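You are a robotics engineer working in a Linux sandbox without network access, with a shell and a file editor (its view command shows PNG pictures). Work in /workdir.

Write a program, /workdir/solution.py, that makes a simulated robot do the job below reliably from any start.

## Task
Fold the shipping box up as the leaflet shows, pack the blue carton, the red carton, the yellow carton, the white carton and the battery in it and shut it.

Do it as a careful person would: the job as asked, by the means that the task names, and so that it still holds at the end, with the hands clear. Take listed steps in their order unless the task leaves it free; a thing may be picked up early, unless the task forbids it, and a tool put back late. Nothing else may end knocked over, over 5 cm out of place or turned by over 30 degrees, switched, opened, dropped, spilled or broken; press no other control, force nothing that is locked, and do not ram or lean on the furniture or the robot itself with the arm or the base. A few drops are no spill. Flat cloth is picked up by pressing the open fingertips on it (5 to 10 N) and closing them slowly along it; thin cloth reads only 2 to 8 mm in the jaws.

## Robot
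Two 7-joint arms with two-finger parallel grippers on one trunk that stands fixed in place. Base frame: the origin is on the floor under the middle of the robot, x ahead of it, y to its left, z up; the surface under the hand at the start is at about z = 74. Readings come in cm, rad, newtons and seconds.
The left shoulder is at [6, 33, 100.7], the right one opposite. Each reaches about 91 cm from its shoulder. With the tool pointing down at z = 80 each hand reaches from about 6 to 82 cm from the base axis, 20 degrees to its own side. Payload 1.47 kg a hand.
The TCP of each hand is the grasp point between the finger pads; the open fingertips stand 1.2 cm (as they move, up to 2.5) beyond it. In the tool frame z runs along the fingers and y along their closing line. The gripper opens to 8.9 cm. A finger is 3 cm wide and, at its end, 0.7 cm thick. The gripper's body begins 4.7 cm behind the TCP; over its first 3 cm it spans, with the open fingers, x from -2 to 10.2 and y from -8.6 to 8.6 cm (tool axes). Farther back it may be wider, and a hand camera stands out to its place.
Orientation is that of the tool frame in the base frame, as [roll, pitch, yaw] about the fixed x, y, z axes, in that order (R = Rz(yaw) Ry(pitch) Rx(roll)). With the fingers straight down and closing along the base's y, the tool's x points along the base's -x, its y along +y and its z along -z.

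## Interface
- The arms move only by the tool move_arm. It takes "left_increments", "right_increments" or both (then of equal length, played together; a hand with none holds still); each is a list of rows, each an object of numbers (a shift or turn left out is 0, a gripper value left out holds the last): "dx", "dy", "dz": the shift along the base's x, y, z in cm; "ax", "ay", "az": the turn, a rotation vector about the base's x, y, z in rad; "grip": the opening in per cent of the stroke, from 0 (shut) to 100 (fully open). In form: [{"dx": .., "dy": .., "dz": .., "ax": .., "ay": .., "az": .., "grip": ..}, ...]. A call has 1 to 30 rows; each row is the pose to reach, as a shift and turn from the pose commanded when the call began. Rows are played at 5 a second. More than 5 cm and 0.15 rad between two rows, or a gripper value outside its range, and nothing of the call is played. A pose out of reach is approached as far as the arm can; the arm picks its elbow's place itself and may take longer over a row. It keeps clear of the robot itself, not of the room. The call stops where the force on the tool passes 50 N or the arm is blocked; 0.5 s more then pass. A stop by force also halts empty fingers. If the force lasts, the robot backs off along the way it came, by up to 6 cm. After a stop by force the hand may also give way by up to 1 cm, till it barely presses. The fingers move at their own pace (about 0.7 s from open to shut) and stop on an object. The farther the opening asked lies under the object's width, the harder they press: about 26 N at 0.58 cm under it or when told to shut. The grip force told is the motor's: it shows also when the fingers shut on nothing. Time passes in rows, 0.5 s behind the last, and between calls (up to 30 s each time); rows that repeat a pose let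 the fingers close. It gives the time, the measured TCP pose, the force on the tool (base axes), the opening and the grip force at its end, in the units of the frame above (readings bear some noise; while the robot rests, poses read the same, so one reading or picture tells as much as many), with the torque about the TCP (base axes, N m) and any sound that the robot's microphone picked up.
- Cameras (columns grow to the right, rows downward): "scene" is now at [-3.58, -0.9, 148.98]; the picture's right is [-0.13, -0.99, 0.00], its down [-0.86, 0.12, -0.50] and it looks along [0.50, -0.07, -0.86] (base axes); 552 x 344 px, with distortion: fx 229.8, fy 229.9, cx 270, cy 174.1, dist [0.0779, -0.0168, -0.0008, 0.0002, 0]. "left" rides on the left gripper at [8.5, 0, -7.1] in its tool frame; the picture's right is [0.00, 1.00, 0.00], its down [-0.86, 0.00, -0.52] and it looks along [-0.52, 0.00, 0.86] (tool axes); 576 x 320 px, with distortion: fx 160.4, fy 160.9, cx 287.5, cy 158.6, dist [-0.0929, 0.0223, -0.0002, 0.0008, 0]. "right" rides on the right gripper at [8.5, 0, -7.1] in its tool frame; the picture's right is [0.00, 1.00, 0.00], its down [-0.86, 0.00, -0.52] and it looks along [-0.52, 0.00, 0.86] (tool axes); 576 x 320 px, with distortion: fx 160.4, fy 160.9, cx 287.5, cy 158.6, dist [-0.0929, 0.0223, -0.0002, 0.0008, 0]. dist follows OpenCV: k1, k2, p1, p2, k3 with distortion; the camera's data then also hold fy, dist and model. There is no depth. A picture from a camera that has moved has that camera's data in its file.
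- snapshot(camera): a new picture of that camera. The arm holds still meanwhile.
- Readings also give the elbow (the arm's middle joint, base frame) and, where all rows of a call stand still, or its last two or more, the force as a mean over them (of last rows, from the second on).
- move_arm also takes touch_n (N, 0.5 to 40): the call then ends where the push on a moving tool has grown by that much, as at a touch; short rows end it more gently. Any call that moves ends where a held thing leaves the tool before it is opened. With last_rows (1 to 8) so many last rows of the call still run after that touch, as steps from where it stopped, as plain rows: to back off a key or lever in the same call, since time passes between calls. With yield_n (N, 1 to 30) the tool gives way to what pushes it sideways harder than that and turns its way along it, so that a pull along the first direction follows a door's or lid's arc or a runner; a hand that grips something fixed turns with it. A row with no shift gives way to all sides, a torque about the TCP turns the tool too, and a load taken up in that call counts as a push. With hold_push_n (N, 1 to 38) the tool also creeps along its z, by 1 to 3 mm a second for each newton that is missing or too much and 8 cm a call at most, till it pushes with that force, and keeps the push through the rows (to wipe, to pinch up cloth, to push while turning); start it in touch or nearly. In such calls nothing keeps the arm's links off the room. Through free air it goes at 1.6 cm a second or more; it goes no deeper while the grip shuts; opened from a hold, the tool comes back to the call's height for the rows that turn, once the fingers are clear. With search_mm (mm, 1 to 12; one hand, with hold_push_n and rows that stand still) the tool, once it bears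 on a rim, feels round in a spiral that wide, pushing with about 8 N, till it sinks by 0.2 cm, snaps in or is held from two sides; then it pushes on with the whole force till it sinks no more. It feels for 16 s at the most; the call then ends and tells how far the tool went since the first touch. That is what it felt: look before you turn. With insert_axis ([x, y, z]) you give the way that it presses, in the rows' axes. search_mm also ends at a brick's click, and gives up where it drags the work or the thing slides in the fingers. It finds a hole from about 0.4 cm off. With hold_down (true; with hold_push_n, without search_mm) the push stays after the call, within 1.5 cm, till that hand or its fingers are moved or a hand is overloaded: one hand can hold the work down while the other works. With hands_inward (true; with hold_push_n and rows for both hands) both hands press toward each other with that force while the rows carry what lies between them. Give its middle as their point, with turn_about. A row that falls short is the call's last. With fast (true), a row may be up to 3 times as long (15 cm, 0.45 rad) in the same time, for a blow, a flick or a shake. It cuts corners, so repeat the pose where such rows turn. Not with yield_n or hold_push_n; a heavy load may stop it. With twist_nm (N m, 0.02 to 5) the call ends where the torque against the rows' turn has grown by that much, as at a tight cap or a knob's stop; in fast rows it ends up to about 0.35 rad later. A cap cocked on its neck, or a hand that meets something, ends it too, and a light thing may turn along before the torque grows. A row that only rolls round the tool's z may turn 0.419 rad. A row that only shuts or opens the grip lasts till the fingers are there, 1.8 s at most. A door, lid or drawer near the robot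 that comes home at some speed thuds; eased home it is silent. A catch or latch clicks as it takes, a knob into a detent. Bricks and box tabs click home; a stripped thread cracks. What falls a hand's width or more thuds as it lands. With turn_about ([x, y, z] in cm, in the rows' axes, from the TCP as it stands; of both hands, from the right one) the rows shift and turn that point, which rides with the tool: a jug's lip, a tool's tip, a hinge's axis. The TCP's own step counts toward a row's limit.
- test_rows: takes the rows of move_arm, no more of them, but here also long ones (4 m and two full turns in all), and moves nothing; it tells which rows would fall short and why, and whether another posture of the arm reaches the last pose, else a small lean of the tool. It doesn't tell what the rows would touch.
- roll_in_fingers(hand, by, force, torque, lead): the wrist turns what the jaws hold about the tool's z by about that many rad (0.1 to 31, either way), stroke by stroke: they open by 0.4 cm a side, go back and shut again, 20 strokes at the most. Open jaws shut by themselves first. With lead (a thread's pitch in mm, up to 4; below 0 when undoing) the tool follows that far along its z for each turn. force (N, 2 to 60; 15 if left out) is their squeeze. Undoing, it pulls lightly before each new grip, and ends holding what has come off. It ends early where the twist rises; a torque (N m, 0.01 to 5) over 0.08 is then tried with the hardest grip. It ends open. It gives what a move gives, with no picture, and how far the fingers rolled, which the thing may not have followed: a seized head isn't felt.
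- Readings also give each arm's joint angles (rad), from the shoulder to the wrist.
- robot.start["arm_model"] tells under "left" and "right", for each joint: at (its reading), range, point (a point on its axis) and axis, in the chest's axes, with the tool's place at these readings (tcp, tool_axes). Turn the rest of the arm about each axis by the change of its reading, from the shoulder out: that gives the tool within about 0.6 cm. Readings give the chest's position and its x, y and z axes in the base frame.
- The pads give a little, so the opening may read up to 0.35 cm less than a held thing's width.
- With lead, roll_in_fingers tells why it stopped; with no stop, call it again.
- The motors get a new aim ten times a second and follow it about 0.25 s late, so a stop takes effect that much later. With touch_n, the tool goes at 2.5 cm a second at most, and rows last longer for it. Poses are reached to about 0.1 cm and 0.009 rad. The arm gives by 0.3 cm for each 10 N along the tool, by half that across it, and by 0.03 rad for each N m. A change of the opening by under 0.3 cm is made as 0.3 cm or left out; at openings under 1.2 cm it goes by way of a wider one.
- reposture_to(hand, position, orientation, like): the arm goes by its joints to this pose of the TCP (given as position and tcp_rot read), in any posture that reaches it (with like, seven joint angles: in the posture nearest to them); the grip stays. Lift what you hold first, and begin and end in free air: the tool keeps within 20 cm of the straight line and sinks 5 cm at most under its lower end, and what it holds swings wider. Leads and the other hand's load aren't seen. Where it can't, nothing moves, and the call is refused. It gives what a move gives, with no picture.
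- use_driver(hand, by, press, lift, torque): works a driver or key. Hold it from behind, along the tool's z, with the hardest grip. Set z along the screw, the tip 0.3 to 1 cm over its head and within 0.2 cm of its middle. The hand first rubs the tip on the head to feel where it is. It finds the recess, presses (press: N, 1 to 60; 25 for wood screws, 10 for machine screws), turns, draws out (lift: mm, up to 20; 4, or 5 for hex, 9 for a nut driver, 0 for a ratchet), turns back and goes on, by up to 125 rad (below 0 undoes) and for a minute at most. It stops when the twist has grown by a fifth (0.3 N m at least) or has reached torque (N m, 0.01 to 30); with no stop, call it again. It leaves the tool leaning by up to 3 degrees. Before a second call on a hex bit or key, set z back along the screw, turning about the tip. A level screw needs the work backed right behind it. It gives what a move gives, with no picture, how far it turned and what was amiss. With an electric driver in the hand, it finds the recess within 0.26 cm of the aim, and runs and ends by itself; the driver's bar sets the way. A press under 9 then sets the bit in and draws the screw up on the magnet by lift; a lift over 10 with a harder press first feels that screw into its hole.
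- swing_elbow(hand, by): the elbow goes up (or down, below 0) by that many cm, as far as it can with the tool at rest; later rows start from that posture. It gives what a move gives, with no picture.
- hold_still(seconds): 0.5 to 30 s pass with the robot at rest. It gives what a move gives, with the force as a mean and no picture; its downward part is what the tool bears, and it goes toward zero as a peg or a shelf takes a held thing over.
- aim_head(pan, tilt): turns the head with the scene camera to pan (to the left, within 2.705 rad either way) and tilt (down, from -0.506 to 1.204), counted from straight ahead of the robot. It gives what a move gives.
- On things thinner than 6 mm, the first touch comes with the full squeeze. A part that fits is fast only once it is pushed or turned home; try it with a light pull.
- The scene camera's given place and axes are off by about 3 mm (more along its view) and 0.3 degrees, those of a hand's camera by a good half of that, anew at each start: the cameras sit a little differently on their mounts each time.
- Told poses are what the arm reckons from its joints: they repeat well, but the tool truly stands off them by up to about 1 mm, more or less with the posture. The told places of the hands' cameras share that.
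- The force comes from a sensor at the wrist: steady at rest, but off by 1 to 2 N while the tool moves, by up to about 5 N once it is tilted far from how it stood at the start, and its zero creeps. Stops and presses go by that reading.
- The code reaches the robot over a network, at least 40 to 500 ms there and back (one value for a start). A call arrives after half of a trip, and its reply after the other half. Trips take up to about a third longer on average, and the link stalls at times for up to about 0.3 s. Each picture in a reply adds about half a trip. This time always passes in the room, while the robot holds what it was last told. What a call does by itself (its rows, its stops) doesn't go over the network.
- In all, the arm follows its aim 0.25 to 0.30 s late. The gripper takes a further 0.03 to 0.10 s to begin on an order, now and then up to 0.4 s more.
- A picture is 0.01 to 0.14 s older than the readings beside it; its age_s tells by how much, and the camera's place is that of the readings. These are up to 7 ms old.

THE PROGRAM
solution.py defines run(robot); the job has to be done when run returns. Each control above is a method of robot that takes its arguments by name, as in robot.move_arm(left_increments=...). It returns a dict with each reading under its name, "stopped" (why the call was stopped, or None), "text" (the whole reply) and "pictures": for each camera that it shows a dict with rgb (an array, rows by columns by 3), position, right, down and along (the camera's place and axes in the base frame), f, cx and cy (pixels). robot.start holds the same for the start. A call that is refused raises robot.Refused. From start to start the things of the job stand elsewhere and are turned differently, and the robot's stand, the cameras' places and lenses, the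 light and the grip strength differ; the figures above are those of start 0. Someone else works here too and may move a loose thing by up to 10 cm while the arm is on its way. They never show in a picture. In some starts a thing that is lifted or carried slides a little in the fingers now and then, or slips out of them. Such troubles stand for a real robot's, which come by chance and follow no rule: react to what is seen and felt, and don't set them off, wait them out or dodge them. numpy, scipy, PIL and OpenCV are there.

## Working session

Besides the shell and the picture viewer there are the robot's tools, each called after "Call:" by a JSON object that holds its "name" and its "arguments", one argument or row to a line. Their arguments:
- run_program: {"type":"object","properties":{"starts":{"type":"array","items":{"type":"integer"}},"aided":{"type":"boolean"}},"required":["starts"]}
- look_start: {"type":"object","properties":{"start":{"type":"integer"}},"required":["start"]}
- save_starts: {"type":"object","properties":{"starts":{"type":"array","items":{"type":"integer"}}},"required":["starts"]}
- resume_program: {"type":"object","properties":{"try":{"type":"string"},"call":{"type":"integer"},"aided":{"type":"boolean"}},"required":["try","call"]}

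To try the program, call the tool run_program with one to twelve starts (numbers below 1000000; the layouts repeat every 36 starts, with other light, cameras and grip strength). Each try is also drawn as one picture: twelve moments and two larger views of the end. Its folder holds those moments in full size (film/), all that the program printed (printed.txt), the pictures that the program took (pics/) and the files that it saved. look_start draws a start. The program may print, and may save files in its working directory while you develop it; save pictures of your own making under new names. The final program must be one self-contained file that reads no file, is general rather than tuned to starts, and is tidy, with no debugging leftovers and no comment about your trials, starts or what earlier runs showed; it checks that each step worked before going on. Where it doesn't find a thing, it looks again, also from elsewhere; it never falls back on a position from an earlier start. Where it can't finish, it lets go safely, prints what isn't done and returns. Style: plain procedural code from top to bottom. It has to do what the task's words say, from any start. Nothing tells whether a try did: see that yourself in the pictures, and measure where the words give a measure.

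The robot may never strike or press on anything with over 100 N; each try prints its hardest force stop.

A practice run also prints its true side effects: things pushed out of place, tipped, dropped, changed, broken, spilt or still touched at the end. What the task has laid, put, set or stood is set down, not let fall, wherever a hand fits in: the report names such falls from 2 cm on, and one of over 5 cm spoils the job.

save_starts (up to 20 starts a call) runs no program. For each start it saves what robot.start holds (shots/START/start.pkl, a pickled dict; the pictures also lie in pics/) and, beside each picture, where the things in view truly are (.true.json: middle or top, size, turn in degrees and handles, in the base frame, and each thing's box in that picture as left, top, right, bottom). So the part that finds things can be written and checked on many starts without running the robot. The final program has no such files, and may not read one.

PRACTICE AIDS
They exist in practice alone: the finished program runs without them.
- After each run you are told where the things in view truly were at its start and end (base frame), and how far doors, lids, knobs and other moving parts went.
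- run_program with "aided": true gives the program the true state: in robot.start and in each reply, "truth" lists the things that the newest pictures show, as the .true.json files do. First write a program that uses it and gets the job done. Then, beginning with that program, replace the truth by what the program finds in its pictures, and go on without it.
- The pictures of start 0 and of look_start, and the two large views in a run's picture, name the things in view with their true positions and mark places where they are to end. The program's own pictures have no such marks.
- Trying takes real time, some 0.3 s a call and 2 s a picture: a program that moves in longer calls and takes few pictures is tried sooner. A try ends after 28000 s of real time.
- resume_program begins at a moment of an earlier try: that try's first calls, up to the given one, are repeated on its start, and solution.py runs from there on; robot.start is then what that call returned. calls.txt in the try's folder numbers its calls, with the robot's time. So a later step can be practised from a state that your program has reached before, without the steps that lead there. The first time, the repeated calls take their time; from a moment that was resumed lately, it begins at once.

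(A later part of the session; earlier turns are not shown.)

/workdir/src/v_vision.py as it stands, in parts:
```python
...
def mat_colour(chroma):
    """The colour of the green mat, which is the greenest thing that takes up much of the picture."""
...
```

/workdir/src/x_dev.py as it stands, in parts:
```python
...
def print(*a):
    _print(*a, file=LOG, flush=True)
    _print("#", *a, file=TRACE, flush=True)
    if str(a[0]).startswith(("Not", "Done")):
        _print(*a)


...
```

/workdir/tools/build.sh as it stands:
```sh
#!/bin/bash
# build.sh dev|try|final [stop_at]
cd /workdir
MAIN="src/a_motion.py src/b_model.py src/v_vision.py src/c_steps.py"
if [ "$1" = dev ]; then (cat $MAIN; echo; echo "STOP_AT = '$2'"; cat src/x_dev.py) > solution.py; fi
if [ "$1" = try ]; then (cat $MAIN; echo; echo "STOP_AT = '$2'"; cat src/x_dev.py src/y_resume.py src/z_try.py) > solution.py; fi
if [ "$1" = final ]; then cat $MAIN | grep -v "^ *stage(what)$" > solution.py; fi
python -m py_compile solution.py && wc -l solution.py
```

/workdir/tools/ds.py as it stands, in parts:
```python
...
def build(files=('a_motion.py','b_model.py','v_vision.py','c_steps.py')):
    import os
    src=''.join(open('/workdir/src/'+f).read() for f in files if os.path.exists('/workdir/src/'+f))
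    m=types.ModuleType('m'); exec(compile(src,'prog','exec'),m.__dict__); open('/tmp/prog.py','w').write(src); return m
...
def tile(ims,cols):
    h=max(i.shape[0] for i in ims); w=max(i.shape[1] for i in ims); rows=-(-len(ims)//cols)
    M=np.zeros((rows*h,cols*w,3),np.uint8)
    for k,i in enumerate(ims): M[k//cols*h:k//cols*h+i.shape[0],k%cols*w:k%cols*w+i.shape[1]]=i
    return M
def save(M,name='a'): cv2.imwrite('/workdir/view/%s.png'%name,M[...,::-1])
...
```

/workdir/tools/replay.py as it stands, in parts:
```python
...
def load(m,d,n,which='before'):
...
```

```bash
cd /workdir; cat > tools/expo.py <<'EOF'
import sys,json,os; sys.path.insert(0,'/workdir/tools')
from ds import *
m=build()
starts=[int(a) for a in sys.argv[1:]] or sorted(int(d) for d in os.listdir('/workdir/shots'))
for st in starts:
    R=pickle.load(open('/workdir/shots/%d/start.pkl'%st,'rb'))
    T=json.load(open('/workdir/shots/%d/pics/000_scene.true.json'%st))['things']
    box=[t for t in T if t['name']=='shipping box'][0]
    out=[]
    for c in ('scene','left','right'):
        p=R['pictures'][c]; rgb=p['rgb'].astype(np.float32)
        ch=np.log(rgb+3); chroma=(ch[...,[0,2]]-ch[...,[1]]).reshape(-1,2)
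        mc=m.mat_colour(chroma); sel=np.linalg.norm(chroma-mc,axis=1)<0.08
        mat=np.percentile(rgb.reshape(-1,3)[sel],75,axis=0)
        d=chroma-mc; tan=2.52*d[:,0]-1.43*d[:,1]; tint=.49*d[:,0]+.87*d[:,1]
        sc=(abs(tint)<0.1)&(tan>0.6)&(tan<1.6)
        card=np.percentile(rgb.reshape(-1,3)[sc],75,axis=0) if sc.sum()>100 else np.zeros(3)
        out.append('%s mat %3d %3d %3d card %3d %3d %3d'%(c[0],*mat,*card))
    print('%4d'%st,' | '.join(out))
EOF
export OMP_NUM_THREADS=1; python tools/expo.py
```

```text
   0 s mat  99 105  83 card 188 148  99 | l mat 107 114  89 card 207 164 109 | r mat 114 122  99 card 203 162 110
   1 s mat  71  83  74 card 149 128  95 | l mat 101 113  99 card 202 168 124 | r mat  79  95  87 card 163 144 110
   2 s mat  71  80  73 card 149 123  93 | l mat  89 105  98 card 183 159 124 | r mat  81  95  85 card 169 146 109
   3 s mat  70  78  67 card 142 117  83 | l mat 118 131 114 card 231 189 140 | r mat 106 121 107 card 212 179 134
   4 s mat  79  90  77 card 151 126  90 | l mat  88 109  96 card 168 152 113 | r mat 112 117  96 card 209 163 113
   5 s mat  94 103  87 card 178 145 102 | l mat  92 103  89 card 174 144 105 | r mat  96 113 103 card 183 160 123
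   6 s mat  81  96  87 card 161 141 107 | l mat 101 119 109 card 197 170 133 | r mat 105 123 111 card 201 173 134
   7 s mat  82  98  86 card 162 141 104 | l mat 115 135 118 card 223 192 144 | r mat 115 130 115 card 221 184 138
   8 s mat  94  98  82 card 179 139  98 | l mat 104 112  94 card 202 161 115 | r mat  86  94  80 card 169 136  98
   9 s mat 112 118  95 card 196 153 105 | l mat 103 112  92 card 188 151 104 | r mat 118 129 107 card 214 173 121
  10 s mat  80  86  74 card 146 114  82 | l mat  99 117 103 card 193 168 126 | r mat 104 116 100 card 206 168 125
  11 s mat  94  98  78 card 168 130  87 | l mat  92  97  80 card 171 133  92 | r mat 102 109  89 card 196 155 106
  12 s mat  77  88  78 card 156 130  96 | l mat 105 121 109 card 205 175 134 | r mat  91 108  97 card 178 156 119
  13 s mat  64  72  61 card 115  92  66 | l mat 111 127 110 card 203 171 124 | r mat  98 110  93 card 184 153 109
  14 s mat  96 104  86 card 182 146 103 | l mat  93 102  87 card 182 149 106 | r mat 116 127 108 card 211 172 123
  15 s mat  69  79  70 card 130 108  81 | l mat 107 110  93 card 203 154 109 | r mat 100 114 100 card 195 164 122
  16 s mat  87  97  82 card 156 127  90 | l mat 123 126 102 card 216 164 113 | r mat  91  96  79 card 164 128  88
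  17 s mat  47  54  45 card  96  80  54 | l mat 109 118 100 card 207 167 121 | r mat 105 113  95 card 198 160 114
  18 s mat  95 109  94 card 183 156 113 | l mat 114 128 110 card 219 182 134 | r mat 120 132 113 card 226 185 135
  19 s mat  85  98  85 card 163 137 100 | l mat  98 111  95 card 182 152 110 | r mat 113 127 111 card 213 177 131
  20 s mat  59  77  71 card 118 111  85 | l mat  85  99  85 card 168 143 104 | r mat 104 116  98 card 195 161 115
  21 s mat  73  82  70 card 139 113  81 | l mat 110 124 110 card 202 168 126 | r mat 102 115 102 card 193 161 121
  22 s mat  89 103  91 card 171 146 110 | l mat  93 105  92 card 177 150 110 | r mat  89 101  88 card 171 143 105
  23 s mat  95 104  88 card 173 140 101 | l mat 113 130 115 card 205 175 131 | r mat  95 106  91 card 180 148 107
  24 s mat  79  92  79 card 151 127  91 | l mat 102 120 104 card 191 165 122 | r mat  91 110  98 card 170 150 113
  25 s mat  85  95  82 card 164 135  98 | l mat  95 104  90 card 183 149 108 | r mat 129 136 114 card 240 188 134
  26 s mat  82  91  78 card 162 133  94 | l mat 110 117 101 card 211 167 123 | r mat  96 104  87 card 187 149 106
  27 s mat  70  84  74 card 143 123  92 | l mat  67  79  68 card 141 122  88 | r mat  90 108  98 card 188 165 126
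  28 s mat  80  87  71 card 152 119  81 | l mat  91 104  86 card 176 149 103 | r mat 110 121  98 card 208 169 115
  29 s mat  79  91  79 card 156 131  96 | l mat 110 119 101 card 212 171 123 | r mat 109 125 110 card 205 174 130
  30 s mat  96 105  90 card 190 155 111 | l mat 110 122 103 card 223 184 132 | r mat 106 120 104 card 204 170 125
  31 s mat 119 135 117 card 224 189 140 | l mat 108 127 111 card 205 179 133 | r mat 127 144 125 card 222 186 137
  32 s mat  76  89  79 card 152 129  96 | l mat 101 111  96 card 202 166 121 | r mat 106 115 100 card 201 162 119
  33 s mat  96 103  83 card 177 140  95 | l mat 105 114  94 card 198 161 113 | r mat 121 133 108 card 224 182 126
  34 s mat  84  89  71 card 160 126  85 | l mat 103 109  89 card 194 152 105 | r mat 112 118  99 card 208 165 116
  35 s mat  79  90  73 card 146 123  85 | l mat  89 102  87 card 179 152 108 | r mat 114 125 101 card 210 170 116
 200 s mat  91  99  83 card 173 140  99 | l mat 109 116  97 card 206 165 116 | r mat 108 119 103 card 204 168 122
 201 s mat  90 100  82 card 174 143  98 | l mat  94 105  86 card 183 151 103 | r mat  96 106  88 card 183 150 103
 202 s mat  69  77  65 card 135 109  78 | l mat 114 125 110 card 217 177 132 | r mat  91 108  97 card 172 151 114
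 203 s mat  81  91  77 card 154 127  90 | l mat 100 112  94 card 193 160 114 | r mat 103 118  99 card 194 165 116
 204 s mat  76  84  74 card 151 124  91 | l mat  86  95  84 card 175 144 106 | r mat  89  99  88 card 181 149 111
 205 s mat 109 119  99 card 204 166 116 | l mat 140 154 129 card 253 208 148 | r mat 101 115  98 card 189 160 115
 206 s mat  91  96  81 card 179 140  99 | l mat 113 120  99 card 222 176 122 | r mat  96 108  95 card 187 158 116
 207 s mat  95 103  84 card 179 144  98 | l mat  91 101  82 card 179 146 100 | r mat  91 101  82 card 180 148 101
 208 s mat  88 102  92 card 168 144 110 | l mat 101 114 101 card 192 159 120 | r mat  94 110  99 card 178 153 118
 209 s mat  73  81  70 card 141 115  83 | l mat 100 105  87 card 192 151 105 | r mat 100 112  97 card 201 167 123
 210 s mat  88  97  81 card 180 146 103 | l mat  89 100  85 card 181 149 107 | r mat  94 103  87 card 191 154 110
 211 s mat  73  83  73 card 142 118  86 | l mat 105 122 108 card 205 177 133 | r mat 100 124 114 card 191 175 136
 212 s mat  89  95  82 card 177 141 101 | l mat  97 104  87 card 192 153 107 | r mat 104 108  87 card 205 159 107
 213 s mat  91  99  83 card 169 136  96 | l mat  96 111  96 card 179 152 111 | r mat 115 129 111 card 212 176 128
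 214 s mat 108 116  95 card 199 160 111 | l mat 111 116  94 card 205 161 109 | r mat 119 119  96 card 221 165 112
 215 s mat  89  96  83 card 159 125  92 | l mat 100 110  96 card 184 150 110 | r mat 116 113  94 card 221 161 114
 216 s mat  67  76  64 card 131 108  77 | l mat  94 104  88 card 181 148 105 | r mat  91 103  91 card 177 148 109
 217 s mat  89  99  84 card 177 147 105 | l mat  99 110  94 card 199 163 119 | r mat 103 115  96 card 201 166 119
 218 s mat  79  90  78 card 162 138 100 | l mat  81  91  77 card 169 140 100 | r mat  69  91  85 card 147 141 110
 219 s mat  70  79  66 card 140 116  82 | l mat 112 128 112 card 222 188 140 | r mat  98 109  92 card 195 160 115
```

Call:
{"name": "save_starts", "arguments": {
  "starts": [220,221,222,223,224,225,226,227,228,229,230,231,232,233,234,235,236,237,238,239]
}}

```text
shots/220: start.pkl, pics/000_scene.true.json, pics/000_right.true.json, pics/000_left.true.json
shots/221: start.pkl, pics/000_scene.true.json, pics/000_right.true.json, pics/000_left.true.json
shots/222: start.pkl, pics/000_scene.true.json, pics/000_right.true.json, pics/000_left.true.json
shots/223: start.pkl, pics/000_scene.true.json, pics/000_right.true.json, pics/000_left.true.json
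shots/224: start.pkl, pics/000_scene.true.json, pics/000_right.true.json, pics/000_left.true.json
shots/225: start.pkl, pics/000_scene.true.json, pics/000_right.true.json, pics/000_left.true.json
shots/226: start.pkl, pics/000_scene.true.json, pics/000_right.true.json, pics/000_left.true.json
shots/227: start.pkl, pics/000_scene.true.json, pics/000_right.true.json, pics/000_left.true.json
shots/228: start.pkl, pics/000_scene.true.json, pics/000_right.true.json, pics/000_left.true.json
shots/229: start.pkl, pics/000_scene.true.json, pics/000_right.true.json, pics/000_left.true.json
shots/230: start.pkl, pics/000_scene.true.json, pics/000_right.true.json, pics/000_left.true.json
shots/231: start.pkl, pics/000_scene.true.json, pics/000_right.true.json, pics/000_left.true.json
shots/232: start.pkl, pics/000_scene.true.json, pics/000_right.true.json, pics/000_left.true.json
shots/233: start.pkl, pics/000_scene.true.json, pics/000_right.true.json, pics/000_left.true.json
shots/234: start.pkl, pics/000_scene.true.json, pics/000_right.true.json, pics/000_left.true.json
shots/235: start.pkl, pics/000_scene.true.json, pics/000_right.true.json, pics/000_left.true.json
shots/236: start.pkl, pics/000_scene.true.json, pics/000_right.true.json, pics/000_left.true.json
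shots/237: start.pkl, pics/000_scene.true.json, pics/000_right.true.json, pics/000_left.true.json
shots/238: start.pkl, pics/000_scene.true.json, pics/000_right.true.json, pics/000_left.true.json
shots/239: start.pkl, pics/000_scene.true.json, pics/000_right.true.json, pics/000_left.true.json
```

Call:
{"name": "save_starts", "arguments": {
  "starts": [240,241,242,243,244,245,246,247,248,249,250,251,252,253,254,255,256,257,258,259]
}}

```text
shots/240: start.pkl, pics/000_scene.true.json, pics/000_right.true.json, pics/000_left.true.json
shots/241: start.pkl, pics/000_scene.true.json, pics/000_right.true.json, pics/000_left.true.json
shots/242: start.pkl, pics/000_scene.true.json, pics/000_right.true.json, pics/000_left.true.json
shots/243: start.pkl, pics/000_scene.true.json, pics/000_right.true.json, pics/000_left.true.json
shots/244: start.pkl, pics/000_scene.true.json, pics/000_right.true.json, pics/000_left.true.json
shots/245: start.pkl, pics/000_scene.true.json, pics/000_right.true.json, pics/000_left.true.json
shots/246: start.pkl, pics/000_scene.true.json, pics/000_right.true.json, pics/000_left.true.json
shots/247: start.pkl, pics/000_scene.true.json, pics/000_right.true.json, pics/000_left.true.json
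shots/248: start.pkl, pics/000_scene.true.json, pics/000_right.true.json, pics/000_left.true.json
shots/249: start.pkl, pics/000_scene.true.json, pics/000_right.true.json, pics/000_left.true.json
shots/250: start.pkl, pics/000_scene.true.json, pics/000_right.true.json, pics/000_left.true.json
shots/251: start.pkl, pics/000_scene.true.json, pics/000_right.true.json, pics/000_left.true.json
shots/252: start.pkl, pics/000_scene.true.json, pics/000_right.true.json, pics/000_left.true.json
shots/253: start.pkl, pics/000_scene.true.json, pics/000_right.true.json, pics/000_left.true.json
shots/254: start.pkl, pics/000_scene.true.json, pics/000_right.true.json, pics/000_left.true.json
shots/255: start.pkl, pics/000_scene.true.json, pics/000_right.true.json, pics/000_left.true.json
shots/256: start.pkl, pics/000_scene.true.json, pics/000_right.true.json, pics/000_left.true.json
shots/257: start.pkl, pics/000_scene.true.json, pics/000_right.true.json, pics/000_left.true.json
shots/258: start.pkl, pics/000_scene.true.json, pics/000_right.true.json, pics/000_left.true.json
shots/259: start.pkl, pics/000_scene.true.json, pics/000_right.true.json, pics/000_left.true.json
```

Call:
{"name": "save_starts", "arguments": {
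  "starts": [260,261,262,263,264,265,266,267,268,269,270,271,272,273,274,275,276,277,278,46]
}}

```text
shots/260: start.pkl, pics/000_scene.true.json, pics/000_right.true.json, pics/000_left.true.json
shots/261: start.pkl, pics/000_scene.true.json, pics/000_right.true.json, pics/000_left.true.json
shots/262: start.pkl, pics/000_scene.true.json, pics/000_right.true.json, pics/000_left.true.json
shots/263: start.pkl, pics/000_scene.true.json, pics/000_right.true.json, pics/000_left.true.json
shots/264: start.pkl, pics/000_scene.true.json, pics/000_right.true.json, pics/000_left.true.json
shots/265: start.pkl, pics/000_scene.true.json, pics/000_right.true.json, pics/000_left.true.json
shots/266: start.pkl, pics/000_scene.true.json, pics/000_right.true.json, pics/000_left.true.json
shots/267: start.pkl, pics/000_scene.true.json, pics/000_right.true.json, pics/000_left.true.json
shots/268: start.pkl, pics/000_scene.true.json, pics/000_right.true.json, pics/000_left.true.json
shots/269: start.pkl, pics/000_scene.true.json, pics/000_right.true.json, pics/000_left.true.json
shots/270: start.pkl, pics/000_scene.true.json, pics/000_right.true.json, pics/000_left.true.json
shots/271: start.pkl, pics/000_scene.true.json, pics/000_right.true.json, pics/000_left.true.json
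shots/272: start.pkl, pics/000_scene.true.json, pics/000_right.true.json, pics/000_left.true.json
shots/273: start.pkl, pics/000_scene.true.json, pics/000_right.true.json, pics/000_left.true.json
shots/274: start.pkl, pics/000_scene.true.json, pics/000_right.true.json, pics/000_left.true.json
shots/275: start.pkl, pics/000_scene.true.json, pics/000_right.true.json, pics/000_left.true.json
shots/276: start.pkl, pics/000_scene.true.json, pics/000_right.true.json, pics/000_left.true.json
shots/277: start.pkl, pics/000_scene.true.json, pics/000_right.true.json, pics/000_left.true.json
shots/278: start.pkl, pics/000_scene.true.json, pics/000_right.true.json, pics/000_left.true.json
shots/46: start.pkl, pics/000_scene.true.json, pics/000_right.true.json, pics/000_left.true.json
```

```bash
cd /workdir; export OMP_NUM_THREADS=1; python tools/expo.py 46 $(seq 220 278) | awk '{s=$8; l=$18; r=$28; if (l>228||r>228||s>215||s<115||l<150||r<150) print}'
```

```text
  46 s mat  92 101  84 card 178 145 101 | l mat 117 129 106 card 223 183 127 | r mat 142 155 126 card 255 219 152
 222 s mat  87  95  81 card 163 131  94 | l mat 132 142 120 card 238 190 137 | r mat  97 108  93 card 186 154 112
 235 s mat  83  89  76 card 150 117  84 | l mat 132 141 120 card 238 189 137 | r mat 121 132 113 card 225 183 133
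 240 s mat  72  79  68 card 138 110  79 | l mat 127 136 116 card 236 187 136 | r mat 109 119 102 card 201 163 118
 243 s mat  94 100  82 card 185 147 101 | l mat 120 132 107 card 231 191 132 | r mat 120 121  97 card 229 175 118
 249 s mat  71 102 100 card 136 141 116 | l mat 125 138 117 card 230 189 135 | r mat 123 134 113 card 230 187 134
 266 s mat 109 117  96 card 209 168 117 | l mat 121 130 107 card 228 183 127 | r mat 126 135 112 card 236 189 133
 268 s mat  91 102  85 card 153 125  90 | l mat 126 138 115 card 226 183 131 | r mat 131 144 119 card 234 192 136
 270 s mat  94 107  91 card 178 151 108 | l mat 121 135 115 card 229 190 139 | r mat 104 113  93 card 199 160 113
 272 s mat  89  97  86 card 174 141 104 | l mat 123 136 118 card 237 195 144 | r mat  86  93  78 card 169 135  96
 278 s mat  85  99  86 card 169 145 107 | l mat 119 128 109 card 230 184 133 | r mat 110 124 108 card 212 178 132
```

```bash
cd /workdir; export OMP_NUM_THREADS=1; python - <<'EOF'
import sys; sys.path.insert(0,'tools')
from ds import *
ims=[]
for st,c in ((249,'scene'),(218,'right'),(215,'right'),(205,'left'),(17,'scene'),(46,'right')):
    R=pickle.load(open('shots/%d/start.pkl'%st,'rb')); ims.append(R['pictures'][c]['rgb'])
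save(tile(ims,2))
EOF
tools/build.sh dev
```

```text
1803 solution.py
```

View /workdir/view/a.png

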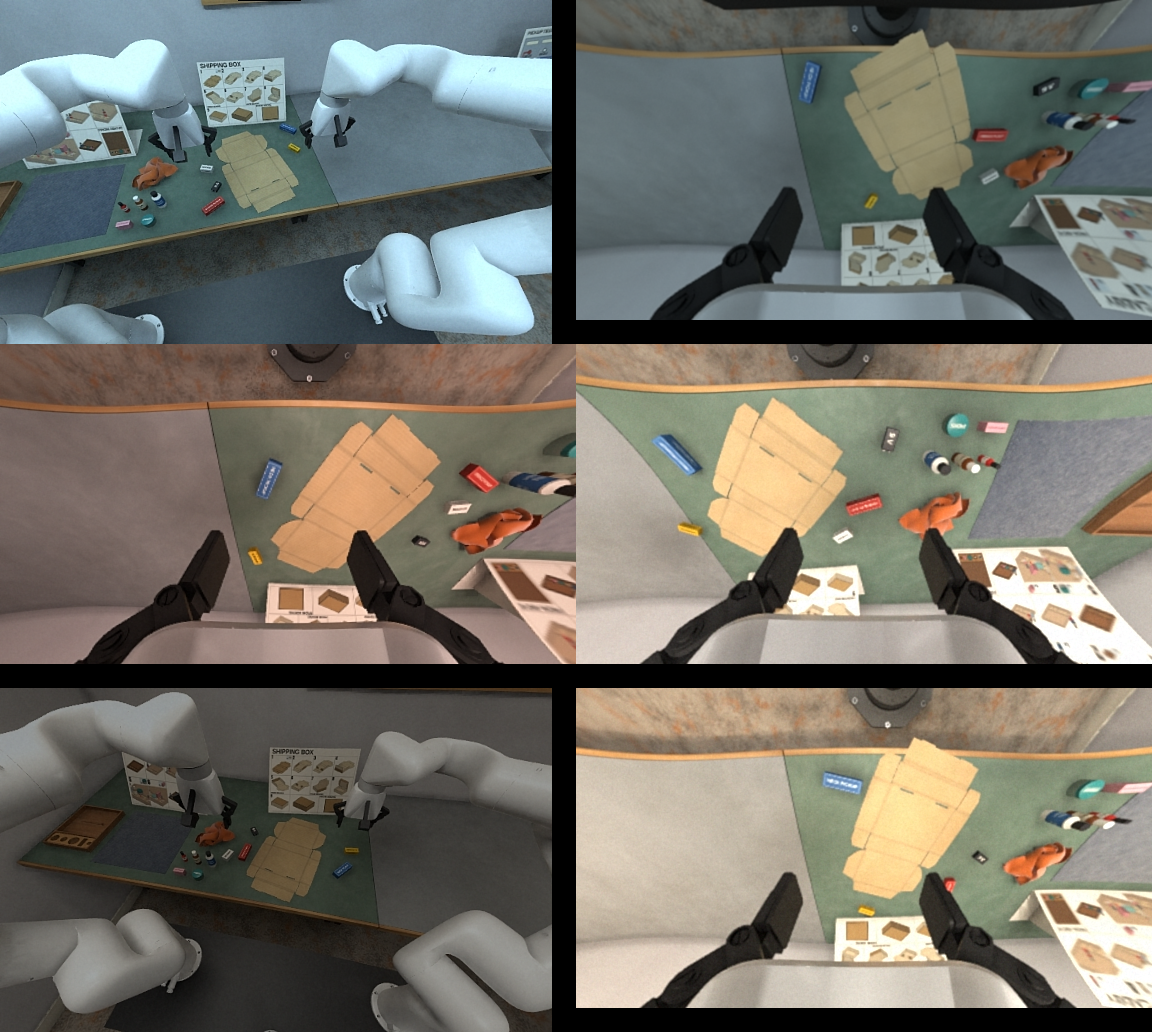

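Call:
{"name": "run_program", "arguments": {
  "starts": [46,205,249,218,215,222,235,266,240,243,268,272],
  "aided": true
}}

```text
start 46: the program ran to its end; ended at 714 s after 378 calls; force stops 0; side effects: none; picture: runs/080_start46/film.png
truly, at the start (base frame, cm): shipping box middle [51.7, -1.0, 74.1], turned -110.0 degrees; carton middle [41.9, -18.8, 75.0], turned 76.0 degrees; shipping box inside top [51.9, -1.1, 74.3], turned -110.0 degrees; carton middle [76.1, 14.9, 75.0], turned 180.0 degrees; carton middle [87.3, -12.9, 74.9], turned 63.0 degrees; carton middle [85.4, 14.4, 75.0], turned 25.0 degrees; battery middle [63.2, 22.3, 74.8], turned 58.0 degrees; shipping box left front ear middle [46.4, 13.2, 74.1], turned to -0.0 degrees (shut 90.0, open 0.0); polish bottle middle [49.2, 37.0, 78.4], turned -90.0 degrees; shipping box right side middle [47.9, -11.9, 74.1], turned to 0.0 degrees (shut 90.0, open 0.0); shipping box right front ear middle [38.7, -8.6, 74.1], turned to -0.0 degrees (shut 90.0, open 0.0); shipping box inner wall middle [37.6, 4.0, 74.1], turned to -0.0 degrees (shut 90.0, open 0.0); shipping box wall top middle [40.1, 3.1, 74.1], turned to -0.0 degrees (shut 90.0, open 0.0); shipping box left side middle [55.6, 9.9, 74.1], turned to 0.0 degrees (shut 90.0, open 0.0); shipping box right back ear middle [56.9, -15.1, 74.1], turned to 0.0 degrees (shut 90.0, open 0.0); shipping box front wall middle [42.7, 2.2, 74.1], turned to -0.0 degrees (shut 90.0, open 0.0)
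truly, at the end (base frame, cm): shipping box inside top [46.0, -0.1, 74.3], turned -90.0 degrees; shipping box right lid wing middle [46.0, -8.8, 76.9], turned to 87.9 degrees (shut 90.0, open 0.0); shipping box right side middle [45.8, -9.2, 76.6], turned to 90.4 degrees (shut 90.0, open 0.0); shipping box left lid wing middle [46.1, 8.7, 76.9], turned to 87.8 degrees (shut 90.0, open 0.0); shipping box left side middle [45.9, 9.1, 76.6], turned to 90.1 degrees (shut 90.0, open 0.0); polish bottle middle [49.2, 37.0, 78.4], turned -90.0 degrees; shipping box lid middle [46.3, -0.1, 78.8], turned to 91.0 degrees (shut 90.0, open 0.0); shipping box wall top middle [39.0, 0.0, 79.0], turned to 76.6 degrees (shut 90.0, open 0.0); pick tin middle [42.2, 40.5, 75.4], turned -90.0 degrees; shipping box back wall middle [53.0, -0.1, 76.6], turned to 90.7 degrees (shut 90.0, open 0.0); shipping box inner wall middle [39.4, 0.0, 76.7], turned to 102.3 degrees (shut 90.0, open 0.0); oil bottle middle [49.2, 43.5, 77.8], turned -90.0 degrees; shipping box front wall middle [38.7, 0.0, 76.6], turned to 89.6 degrees (shut 90.0, open 0.0); duster middle [64.8, 41.1, 76.0], its own corners [[58.4, 48.3, 76.8], [63.5, 40.3, 74.1], [61.8, 36.0, 75.9], [70.0, 49.0, 74.1]], 26% lying open; fret eraser middle [42.2, 48.5, 75.5], turned 0.0 degrees; lube bottle middle [49.2, 49.5, 77.0], turned -90.0 degrees
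truly, parts that move: shipping box left front ear turns from 90 (shut) to 0 (open) degrees: -0 at the start, -10.2 to 166.1 on the way, 89.6 at the end; shipping box right side turns from 90 (shut) to 0 (open) degrees: 0 at the start, 0 to 140.9 on the way, 90.4 at the end; shipping box right front ear turns from 90 (shut) to 0 (open) degrees: -0 at the start, -13.4 to 165.9 on the way, 89.6 at the end; shipping box inner wall turns from 90 (shut) to 0 (open) degrees: -0 at the start, -0.2 to 124 on the way, 102.3 at the end; shipping box wall top turns from 90 (shut) to 0 (open) degrees: -0 at the start, -0 to 85.9 on the way, 76.6 at the end; shipping box left side turns from 90 (shut) to 0 (open) degrees: 0 at the start, 0 to 139.4 on the way, 90.1 at the end; shipping box right back ear turns from 90 (shut) to 0 (open) degrees: 0 at the start, -13.4 to 166.4 on the way, 96 at the end; shipping box front wall turns from 90 (shut) to 0 (open) degrees: -0 at the start, -0 to 91.2 on the way, 89.6 at the end
Done: the box is folded, packed and shut.

start 205: the program ran to its end; ended at 744 s after 343 calls; force stops 0; side effects: none; picture: runs/080_start205/film.png
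truly, at the start (base frame, cm): shipping box middle [51.0, -5.0, 74.1], turned -130.0 degrees; carton middle [42.9, -26.2, 75.0], turned -157.0 degrees; shipping box inside top [51.1, -5.1, 74.3], turned -130.0 degrees; carton middle [56.3, 17.3, 75.0], turned -71.0 degrees; carton middle [65.5, -37.4, 74.9], turned -112.0 degrees; carton middle [66.7, 11.2, 75.0], turned -55.0 degrees; battery middle [40.5, 22.6, 74.8], turned -14.0 degrees; shipping box right lid wing middle [58.9, -25.1, 74.1], turned to 0.0 degrees (shut 90.0, open 0.0); shipping box right back ear middle [51.0, -19.9, 74.1], turned to 0.0 degrees (shut 90.0, open 0.0); polish bottle middle [44.2, 32.0, 78.4], turned -90.0 degrees; shipping box left front ear middle [50.8, 10.1, 74.1], turned to -0.0 degrees (shut 90.0, open 0.0); shipping box lid middle [65.3, -16.8, 74.1], turned to -0.0 degrees (shut 90.0, open 0.0); shipping box inner wall middle [39.4, 4.6, 74.1], turned to 0.0 degrees (shut 90.0, open 0.0); shipping box lid flap middle [72.0, -22.3, 74.1], turned to 0.0 degrees (shut 90.0, open 0.0); shipping box wall top middle [41.5, 2.9, 74.1], turned to -0.0 degrees (shut 90.0, open 0.0); shipping box front wall middle [43.6, 1.1, 74.1], turned to -0.0 degrees (shut 90.0, open 0.0)
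truly, at the end (base frame, cm): shipping box inside top [42.1, 0.0, 74.3], turned -91.0 degrees; polish bottle middle [44.2, 32.0, 78.4], turned -90.0 degrees; shipping box left lid wing middle [42.2, 8.8, 76.9], turned to 87.8 degrees (shut 90.0, open 0.0); shipping box right lid wing middle [42.0, -8.7, 76.9], turned to 87.9 degrees (shut 90.0, open 0.0); shipping box left side middle [42.1, 9.2, 76.6], turned to 90.0 degrees (shut 90.0, open 0.0); shipping box right side middle [41.8, -9.1, 76.6], turned to 90.4 degrees (shut 90.0, open 0.0); pick tin middle [37.2, 35.5, 75.4], turned -90.0 degrees; oil bottle middle [44.2, 38.5, 77.8], turned -90.0 degrees; shipping box lid middle [42.4, 0.0, 78.8], turned to 91.0 degrees (shut 90.0, open 0.0); shipping box wall top middle [35.1, 0.1, 79.0], turned to 76.3 degrees (shut 90.0, open 0.0); shipping box inner wall middle [35.5, 0.1, 76.7], turned to 102.6 degrees (shut 90.0, open 0.0); shipping box back wall middle [49.1, -0.1, 76.6], turned to 90.7 degrees (shut 90.0, open 0.0); shipping box front wall middle [34.8, 0.1, 76.6], turned to 89.6 degrees (shut 90.0, open 0.0); duster middle [59.8, 36.1, 76.0], its own corners [[53.4, 43.3, 76.8], [58.5, 35.3, 74.1], [56.9, 30.9, 75.9], [65.0, 44.0, 74.1]], 26% lying open; lube bottle middle [44.2, 44.5, 77.0], turned -90.0 degrees; fret eraser middle [37.2, 43.5, 75.5], turned 0.0 degrees
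truly, parts that move: shipping box right lid wing turns from 90 (shut) to 0 (open) degrees: 0 at the start, 0 to 103 on the way, 87.9 at the end; shipping box right back ear turns from 90 (shut) to 0 (open) degrees: 0 at the start, -17.3 to 167 on the way, 95.8 at the end; shipping box left front ear turns from 90 (shut) to 0 (open) degrees: -0 at the start, -7.8 to 166.6 on the way, 89.6 at the end; shipping box lid turns from 90 (shut) to 0 (open) degrees: -0 at the start, -2.3 to 91 on the way, 91 at the end; shipping box inner wall turns from 90 (shut) to 0 (open) degrees: 0 at the start, 0 to 124.9 on the way, 102.6 at the end; shipping box lid flap turns from 90 (shut) to 0 (open) degrees: 0 at the start, 0 to 110.6 on the way, 89.4 at the end; shipping box wall top turns from 90 (shut) to 0 (open) degrees: -0 at the start, -0 to 85.8 on the way, 76.3 at the end; shipping box front wall turns from 90 (shut) to 0 (open) degrees: -0 at the start, -0 to 91.3 on the way, 89.6 at the end
Done: the box is folded, packed and shut.

start 249: the program ran to its end; ended at 794 s after 347 calls; force stops 0; side effects: none; picture: runs/080_start249/film.png
truly, at the start (base frame, cm): shipping box middle [56.4, -8.2, 74.1], turned -74.0 degrees; carton middle [83.1, -28.3, 75.0], turned -134.0 degrees; shipping box inside top [56.6, -8.1, 74.3], turned -74.0 degrees; carton middle [43.9, 12.2, 75.0], turned -58.0 degrees; carton middle [68.6, -27.7, 74.9], turned -141.0 degrees; carton middle [63.8, 14.3, 75.0], turned -110.0 degrees; battery middle [53.0, 10.7, 74.8], turned 148.0 degrees; shipping box right front ear middle [50.2, -22.0, 74.1], turned to -0.0 degrees (shut 90.0, open 0.0); shipping box inner wall middle [42.0, -12.3, 74.1], turned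 to 0.0 degrees (shut 90.0, open 0.0); shipping box wall top middle [44.6, -11.6, 74.1], turned to -0.0 degrees (shut 90.0, open 0.0); shipping box right side middle [59.6, -19.3, 74.1], turned to 0.0 degrees (shut 90.0, open 0.0); shipping box front wall middle [47.2, -10.8, 74.1], turned to -0.0 degrees (shut 90.0, open 0.0); shipping box left front ear middle [43.9, 0.2, 74.1], turned to -0.0 degrees (shut 90.0, open 0.0); shipping box left side middle [53.2, 2.9, 74.1], turned to 0.0 degrees (shut 90.0, open 0.0); polish bottle middle [49.2, 32.0, 78.4], turned -90.0 degrees; shipping box left back ear middle [62.4, 5.5, 74.1], turned to 0.0 degrees (shut 90.0, open 0.0)
truly, at the end (base frame, cm): shipping box inside top [46.4, -0.6, 74.3], turned -90.0 degrees; polish bottle middle [49.2, 32.0, 78.4], turned -90.0 degrees; shipping box left lid wing middle [46.5, 8.2, 77.0], turned to 87.8 degrees (shut 90.0, open 0.0); shipping box right lid wing middle [46.4, -9.3, 77.0], turned to 87.8 degrees (shut 90.0, open 0.0); shipping box left side middle [46.3, 8.6, 76.6], turned to 90.1 degrees (shut 90.0, open 0.0); shipping box right side middle [46.1, -9.7, 76.6], turned to 89.8 degrees (shut 90.0, open 0.0); pick tin middle [42.2, 35.5, 75.4], turned -90.0 degrees; oil bottle middle [49.2, 38.5, 77.8], turned -90.0 degrees; shipping box lid middle [46.7, -0.6, 78.8], turned to 90.8 degrees (shut 90.0, open 0.0); shipping box wall top middle [39.4, -0.5, 79.0], turned to 78.3 degrees (shut 90.0, open 0.0); shipping box lid flap middle [40.1, -0.5, 76.8], turned to 89.5 degrees (shut 90.0, open 0.0); shipping box inner wall middle [39.7, -0.5, 76.7], turned to 100.7 degrees (shut 90.0, open 0.0); shipping box back wall middle [53.4, -0.6, 76.6], turned to 90.2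 degrees (shut 90.0, open 0.0); shipping box front wall middle [39.0, -0.5, 76.6], turned to 89.5 degrees (shut 90.0, open 0.0); fret eraser middle [42.2, 43.5, 75.5], turned 0.0 degrees; lube bottle middle [49.2, 44.5, 77.0], turned -90.0 degrees
truly, parts that move: shipping box right front ear turns from 90 (shut) to 0 (open) degrees: -0 at the start, -7.8 to 166.7 on the way, 89.6 at the end; shipping box inner wall turns from 90 (shut) to 0 (open) degrees: 0 at the start, 0 to 128.5 on the way, 100.7 at the end; shipping box wall top turns from 90 (shut) to 0 (open) degrees: -0 at the start, -0 to 88.4 on the way, 78.3 at the end; shipping box right side turns from 90 (shut) to 0 (open) degrees: 0 at the start, 0 to 138.3 on the way, 89.8 at the end; shipping box front wall turns from 90 (shut) to 0 (open) degrees: -0 at the start, -0 to 91.3 on the way, 89.5 at the end; shipping box left front ear turns from 90 (shut) to 0 (open) degrees: -0 at the start, -14.4 to 165.9 on the way, 89.6 at the end; shipping box left side turns from 90 (shut) to 0 (open) degrees: 0 at the start, 0 to 141.4 on the way, 90.1 at the end; shipping box left back ear turns from 90 (shut) to 0 (open) degrees: 0 at the start, -14.4 to 165.4 on the way, 95.2 at the end
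Done: the box is folded, packed and shut.

start 218: the program ran to its end; ended at 647 s after 335 calls; force stops 0; side effects: none; picture: runs/080_start218/film.png
truly, at the start (base frame, cm): shipping box middle [40.9, -1.1, 74.1], turned -62.0 degrees; carton middle [32.0, -26.2, 75.0], turned -22.0 degrees; shipping box inside top [41.0, -1.0, 74.3], turned -62.0 degrees; carton middle [44.5, 21.5, 75.0], turned 92.0 degrees; carton middle [69.6, -11.1, 74.9], turned -23.0 degrees; carton middle [59.2, 27.4, 75.0], turned 130.0 degrees; battery middle [31.7, 31.3, 74.8], turned 120.0 degrees; polish bottle middle [39.2, 37.0, 78.4], turned -90.0 degrees; shipping box left back ear middle [43.9, 13.5, 74.1], turned to 0.0 degrees (shut 90.0, open 0.0); shipping box left lid wing middle [52.6, 17.0, 74.1], turned to 0.0 degrees (shut 90.0, open 0.0); oil bottle middle [39.2, 43.5, 77.8], turned -90.0 degrees; shipping box left side middle [35.4, 9.1, 74.1], turned to 0.0 degrees (shut 90.0, open 0.0); shipping box right front ear middle [37.7, -15.9, 74.1], turned to -0.0 degrees (shut 90.0, open 0.0); pick tin middle [32.2, 40.5, 75.4], turned -90.0 degrees; shipping box front wall middle [32.4, -5.6, 74.1], turned to -0.0 degrees (shut 90.0, open 0.0); shipping box wall top middle [30.0, -6.9, 74.1], turned to -0.0 degrees (shut 90.0, open 0.0)
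truly, at the end (base frame, cm): shipping box inside top [41.8, 0.0, 74.3], turned -90.0 degrees; shipping box left lid wing middle [41.9, 8.7, 76.9], turned to 87.9 degrees (shut 90.0, open 0.0); shipping box left side middle [41.7, 9.1, 76.6], turned to 90.5 degrees (shut 90.0, open 0.0); shipping box right lid wing middle [41.8, -8.8, 76.9], turned to 87.7 degrees (shut 90.0, open 0.0); shipping box right side middle [41.6, -9.2, 76.6], turned to 89.4 degrees (shut 90.0, open 0.0); polish bottle middle [39.2, 37.0, 78.4], turned -90.0 degrees; shipping box lid middle [42.1, 0.0, 78.8], turned to 90.9 degrees (shut 90.0, open 0.0); shipping box wall top middle [34.8, 0.0, 79.0], turned to 77.6 degrees (shut 90.0, open 0.0); shipping box lid flap middle [35.5, 0.0, 76.6], turned to 89.4 degrees (shut 90.0, open 0.0); shipping box inner wall middle [35.2, 0.0, 76.7], turned to 101.4 degrees (shut 90.0, open 0.0); shipping box back wall middle [48.8, -0.1, 76.6], turned to 90.7 degrees (shut 90.0, open 0.0); shipping box front wall middle [34.5, 0.0, 76.6], turned to 89.6 degrees (shut 90.0, open 0.0); oil bottle middle [39.2, 43.5, 77.8], turned -90.0 degrees; pick tin middle [32.2, 40.5, 75.4], turned -90.0 degrees; duster middle [54.8, 41.1, 76.0], its own corners [[48.4, 48.3, 76.8], [53.5, 40.3, 74.1], [51.8, 35.9, 75.9], [60.0, 49.0, 74.1]], 26% lying open; lube bottle middle [39.2, 49.5, 77.0], turned -90.0 degrees
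truly, parts that move: shipping box left back ear turns from 90 (shut) to 0 (open) degrees: 0 at the start, -16 to 166.2 on the way, 95 at the end; shipping box left lid wing turns from 90 (shut) to 0 (open) degrees: 0 at the start, 0 to 103.8 on the way, 87.9 at the end; shipping box left side turns from 90 (shut) to 0 (open) degrees: 0 at the start, 0 to 141.9 on the way, 90.5 at the end; shipping box right front ear turns from 90 (shut) to 0 (open) degrees: -0 at the start, -10.7 to 166.2 on the way, 89.6 at the end; shipping box front wall turns from 90 (shut) to 0 (open) degrees: -0 at the start, -0 to 91.3 on the way, 89.6 at the end; shipping box wall top turns from 90 (shut) to 0 (open) degrees: -0 at the start, -0 to 86.9 on the way, 77.6 at the end; shipping box back wall turns from 90 (shut) to 0 (open) degrees: -0 at the start, -1.2 to 90.7 on the way, 90.7 at the end; shipping box lid turns from 90 (shut) to 0 (open) degrees: -0 at the start, -3.1 to 90.9 on the way, 90.9 at the end
Done: the box is folded, packed and shut.

start 215: the program ran to its end; ended at 642 s after 337 calls; force stops 0; side effects: none; picture: runs/080_start215/film.png
truly, at the start (base frame, cm): shipping box middle [55.7, 6.3, 74.1], turned -122.0 degrees; carton middle [50.0, -16.1, 75.0], turned -24.0 degrees; shipping box inside top [55.9, 6.2, 74.3], turned -122.0 degrees; carton middle [49.1, 33.4, 75.0], turned 61.0 degrees; carton middle [74.9, -21.6, 74.9], turned -166.0 degrees; carton middle [57.3, 32.5, 75.0], turned -84.0 degrees; battery middle [69.6, 28.3, 74.8], turned 70.0 degrees; shipping box right side middle [49.6, -3.5, 74.1], turned to 0.0 degrees (shut 90.0, open 0.0); shipping box right back ear middle [57.7, -8.6, 74.1], turned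 to 0.0 degrees (shut 90.0, open 0.0); shipping box right front ear middle [41.4, 1.6, 74.1], turned to -0.0 degrees (shut 90.0, open 0.0); shipping box right lid wing middle [66.2, -12.7, 74.1], turned to 0.0 degrees (shut 90.0, open 0.0); polish bottle middle [49.2, 42.0, 78.4], turned -90.0 degrees; shipping box back wall middle [63.9, 1.2, 74.1], turned to -0.0 degrees (shut 90.0, open 0.0); shipping box front wall middle [47.6, 11.3, 74.1], turned to -0.0 degrees (shut 90.0, open 0.0); shipping box wall top middle [45.3, 12.8, 74.1], turned to -0.0 degrees (shut 90.0, open 0.0); shipping box inner wall middle [43.0, 14.2, 74.1], turned to 0.0 degrees (shut 90.0, open 0.0)
truly, at the end (base frame, cm): shipping box inside top [45.5, 4.3, 74.3], turned -90.0 degrees; shipping box left lid wing middle [45.5, 13.1, 76.9], turned to 87.8 degrees (shut 90.0, open 0.0); shipping box left side middle [45.3, 13.5, 76.6], turned to 89.6 degrees (shut 90.0, open 0.0); shipping box right lid wing middle [45.6, -4.5, 76.9], turned to 87.9 degrees (shut 90.0, open 0.0); shipping box right side middle [45.4, -4.8, 76.6], turned to 90.7 degrees (shut 90.0, open 0.0); polish bottle middle [49.2, 42.0, 78.4], turned -90.0 degrees; shipping box lid middle [45.8, 4.3, 78.7], turned to 91.3 degrees (shut 90.0, open 0.0); shipping box wall top middle [38.5, 4.3, 79.0], turned to 78.5 degrees (shut 90.0, open 0.0); pick tin middle [42.2, 45.5, 75.4], turned -90.0 degrees; shipping box back wall middle [52.5, 4.3, 76.6], turned to 90.6 degrees (shut 90.0, open 0.0); shipping box inner wall middle [38.9, 4.3, 76.7], turned to 100.5 degrees (shut 90.0, open 0.0); shipping box front wall middle [38.1, 4.3, 76.6], turned to 89.5 degrees (shut 90.0, open 0.0); oil bottle middle [49.2, 48.5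, 77.8], turned -90.0 degrees; duster middle [64.8, 46.1, 76.0], its own corners [[58.4, 53.3, 76.8], [63.5, 45.3, 74.1], [61.9, 40.9, 75.9], [70.0, 54.0, 74.1]], 26% lying open; fret eraser middle [42.2, 53.5, 75.5], turned 0.0 degrees; lube bottle middle [49.2, 54.5, 77.0], turned -90.0 degrees
truly, parts that move: shipping box right side turns from 90 (shut) to 0 (open) degrees: 0 at the start, 0 to 141.7 on the way, 90.7 at the end; shipping box right back ear turns from 90 (shut) to 0 (open) degrees: 0 at the start, -14.9 to 165.3 on the way, 94.4 at the end; shipping box right front ear turns from 90 (shut) to 0 (open) degrees: -0 at the start, -14.9 to 166.2 on the way, 89.6 at the end; shipping box right lid wing turns from 90 (shut) to 0 (open) degrees: 0 at the start, 0 to 103.5 on the way, 87.9 at the end; shipping box back wall turns from 90 (shut) to 0 (open) degrees: -0 at the start, -1.5 to 90.7 on the way, 90.6 at the end; shipping box front wall turns from 90 (shut) to 0 (open) degrees: -0 at the start, -0 to 91.2 on the way, 89.5 at the end; shipping box wall top turns from 90 (shut) to 0 (open) degrees: -0 at the start, -0 to 86 on the way, 78.5 at the end; shipping box inner wall turns from 90 (shut) to 0 (open) degrees: 0 at the start, 0 to 127.6 on the way, 100.5 at the end
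Done: the box is folded, packed and shut.

start 222: the program ran to its end; ended at 651 s after 343 calls; force stops 0; side effects: none; picture: runs/080_start222/film.png
truly, at the start (base frame, cm): shipping box middle [48.8, 7.7, 74.1], turned -100.0 degrees; carton middle [66.1, -21.4, 75.0], turned -172.0 degrees; shipping box inside top [49.0, 7.7, 74.3], turned -100.0 degrees; carton middle [53.9, 32.5, 75.0], turned -106.0 degrees; carton middle [43.7, -14.3, 74.9], turned -53.0 degrees; carton middle [65.7, 38.3, 75.0], turned -51.0 degrees; battery middle [63.5, 23.7, 74.8], turned 159.0 degrees; shipping box left front ear middle [41.2, 20.7, 74.1], turned to -0.0 degrees (shut 90.0, open 0.0); polish bottle middle [44.2, 47.0, 78.4], turned -90.0 degrees; shipping box right front ear middle [37.3, -2.1, 74.1], turned to -0.0 degrees (shut 90.0, open 0.0); shipping box right side middle [46.9, -3.7, 74.1], turned to 0.0 degrees (shut 90.0, open 0.0); shipping box left side middle [50.8, 19.1, 74.1], turned to 0.0 degrees (shut 90.0, open 0.0); shipping box wall top middle [36.7, 9.8, 74.1], turned to -0.0 degrees (shut 90.0, open 0.0); shipping box front wall middle [39.4, 9.3, 74.1], turned to -0.0 degrees (shut 90.0, open 0.0); shipping box inner wall middle [34.0, 10.2, 74.1], turned to 0.0 degrees (shut 90.0, open 0.0); pick tin middle [37.2, 50.5, 75.4], turned -90.0 degrees
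truly, at the end (base frame, cm): shipping box inside top [42.1, 0.5, 74.3], turned -90.0 degrees; shipping box left lid wing middle [42.1, 9.3, 76.9], turned to 87.8 degrees (shut 90.0, open 0.0); shipping box right lid wing middle [42.1, -8.3, 76.9], turned to 87.8 degrees (shut 90.0, open 0.0); shipping box left side middle [41.9, 9.6, 76.6], turned to 90.0 degrees (shut 90.0, open 0.0); shipping box right side middle [41.9, -8.7, 76.6], turned to 90.0 degrees (shut 90.0, open 0.0); shipping box lid middle [42.3, 0.5, 78.7], turned to 91.1 degrees (shut 90.0, open 0.0); shipping box wall top middle [35.0, 0.5, 79.0], turned to 75.4 degrees (shut 90.0, open 0.0); shipping box inner wall middle [35.4, 0.5, 76.8], turned to 103.5 degrees (shut 90.0, open 0.0); shipping box back wall middle [49.0, 0.5, 76.6], turned to 90.7 degrees (shut 90.0, open 0.0); shipping box front wall middle [34.7, 0.5, 76.6], turned to 89.6 degrees (shut 90.0, open 0.0); polish bottle middle [44.2, 47.0, 78.4], turned -90.0 degrees; pick tin middle [37.2, 50.5, 75.4], turned -90.0 degrees; oil bottle middle [44.2, 53.5, 77.8], turned -90.0 degrees; duster middle [59.8, 51.1, 76.0], its own corners [[53.4, 58.3, 76.8], [58.5, 50.3, 74.1], [56.9, 45.9, 75.9], [65.0, 59.0, 74.1]], 26% lying open; fret eraser middle [37.2, 58.5, 75.5], turned 0.0 degrees; lube bottle middle [44.2, 59.5, 77.0], turned -90.0 degrees
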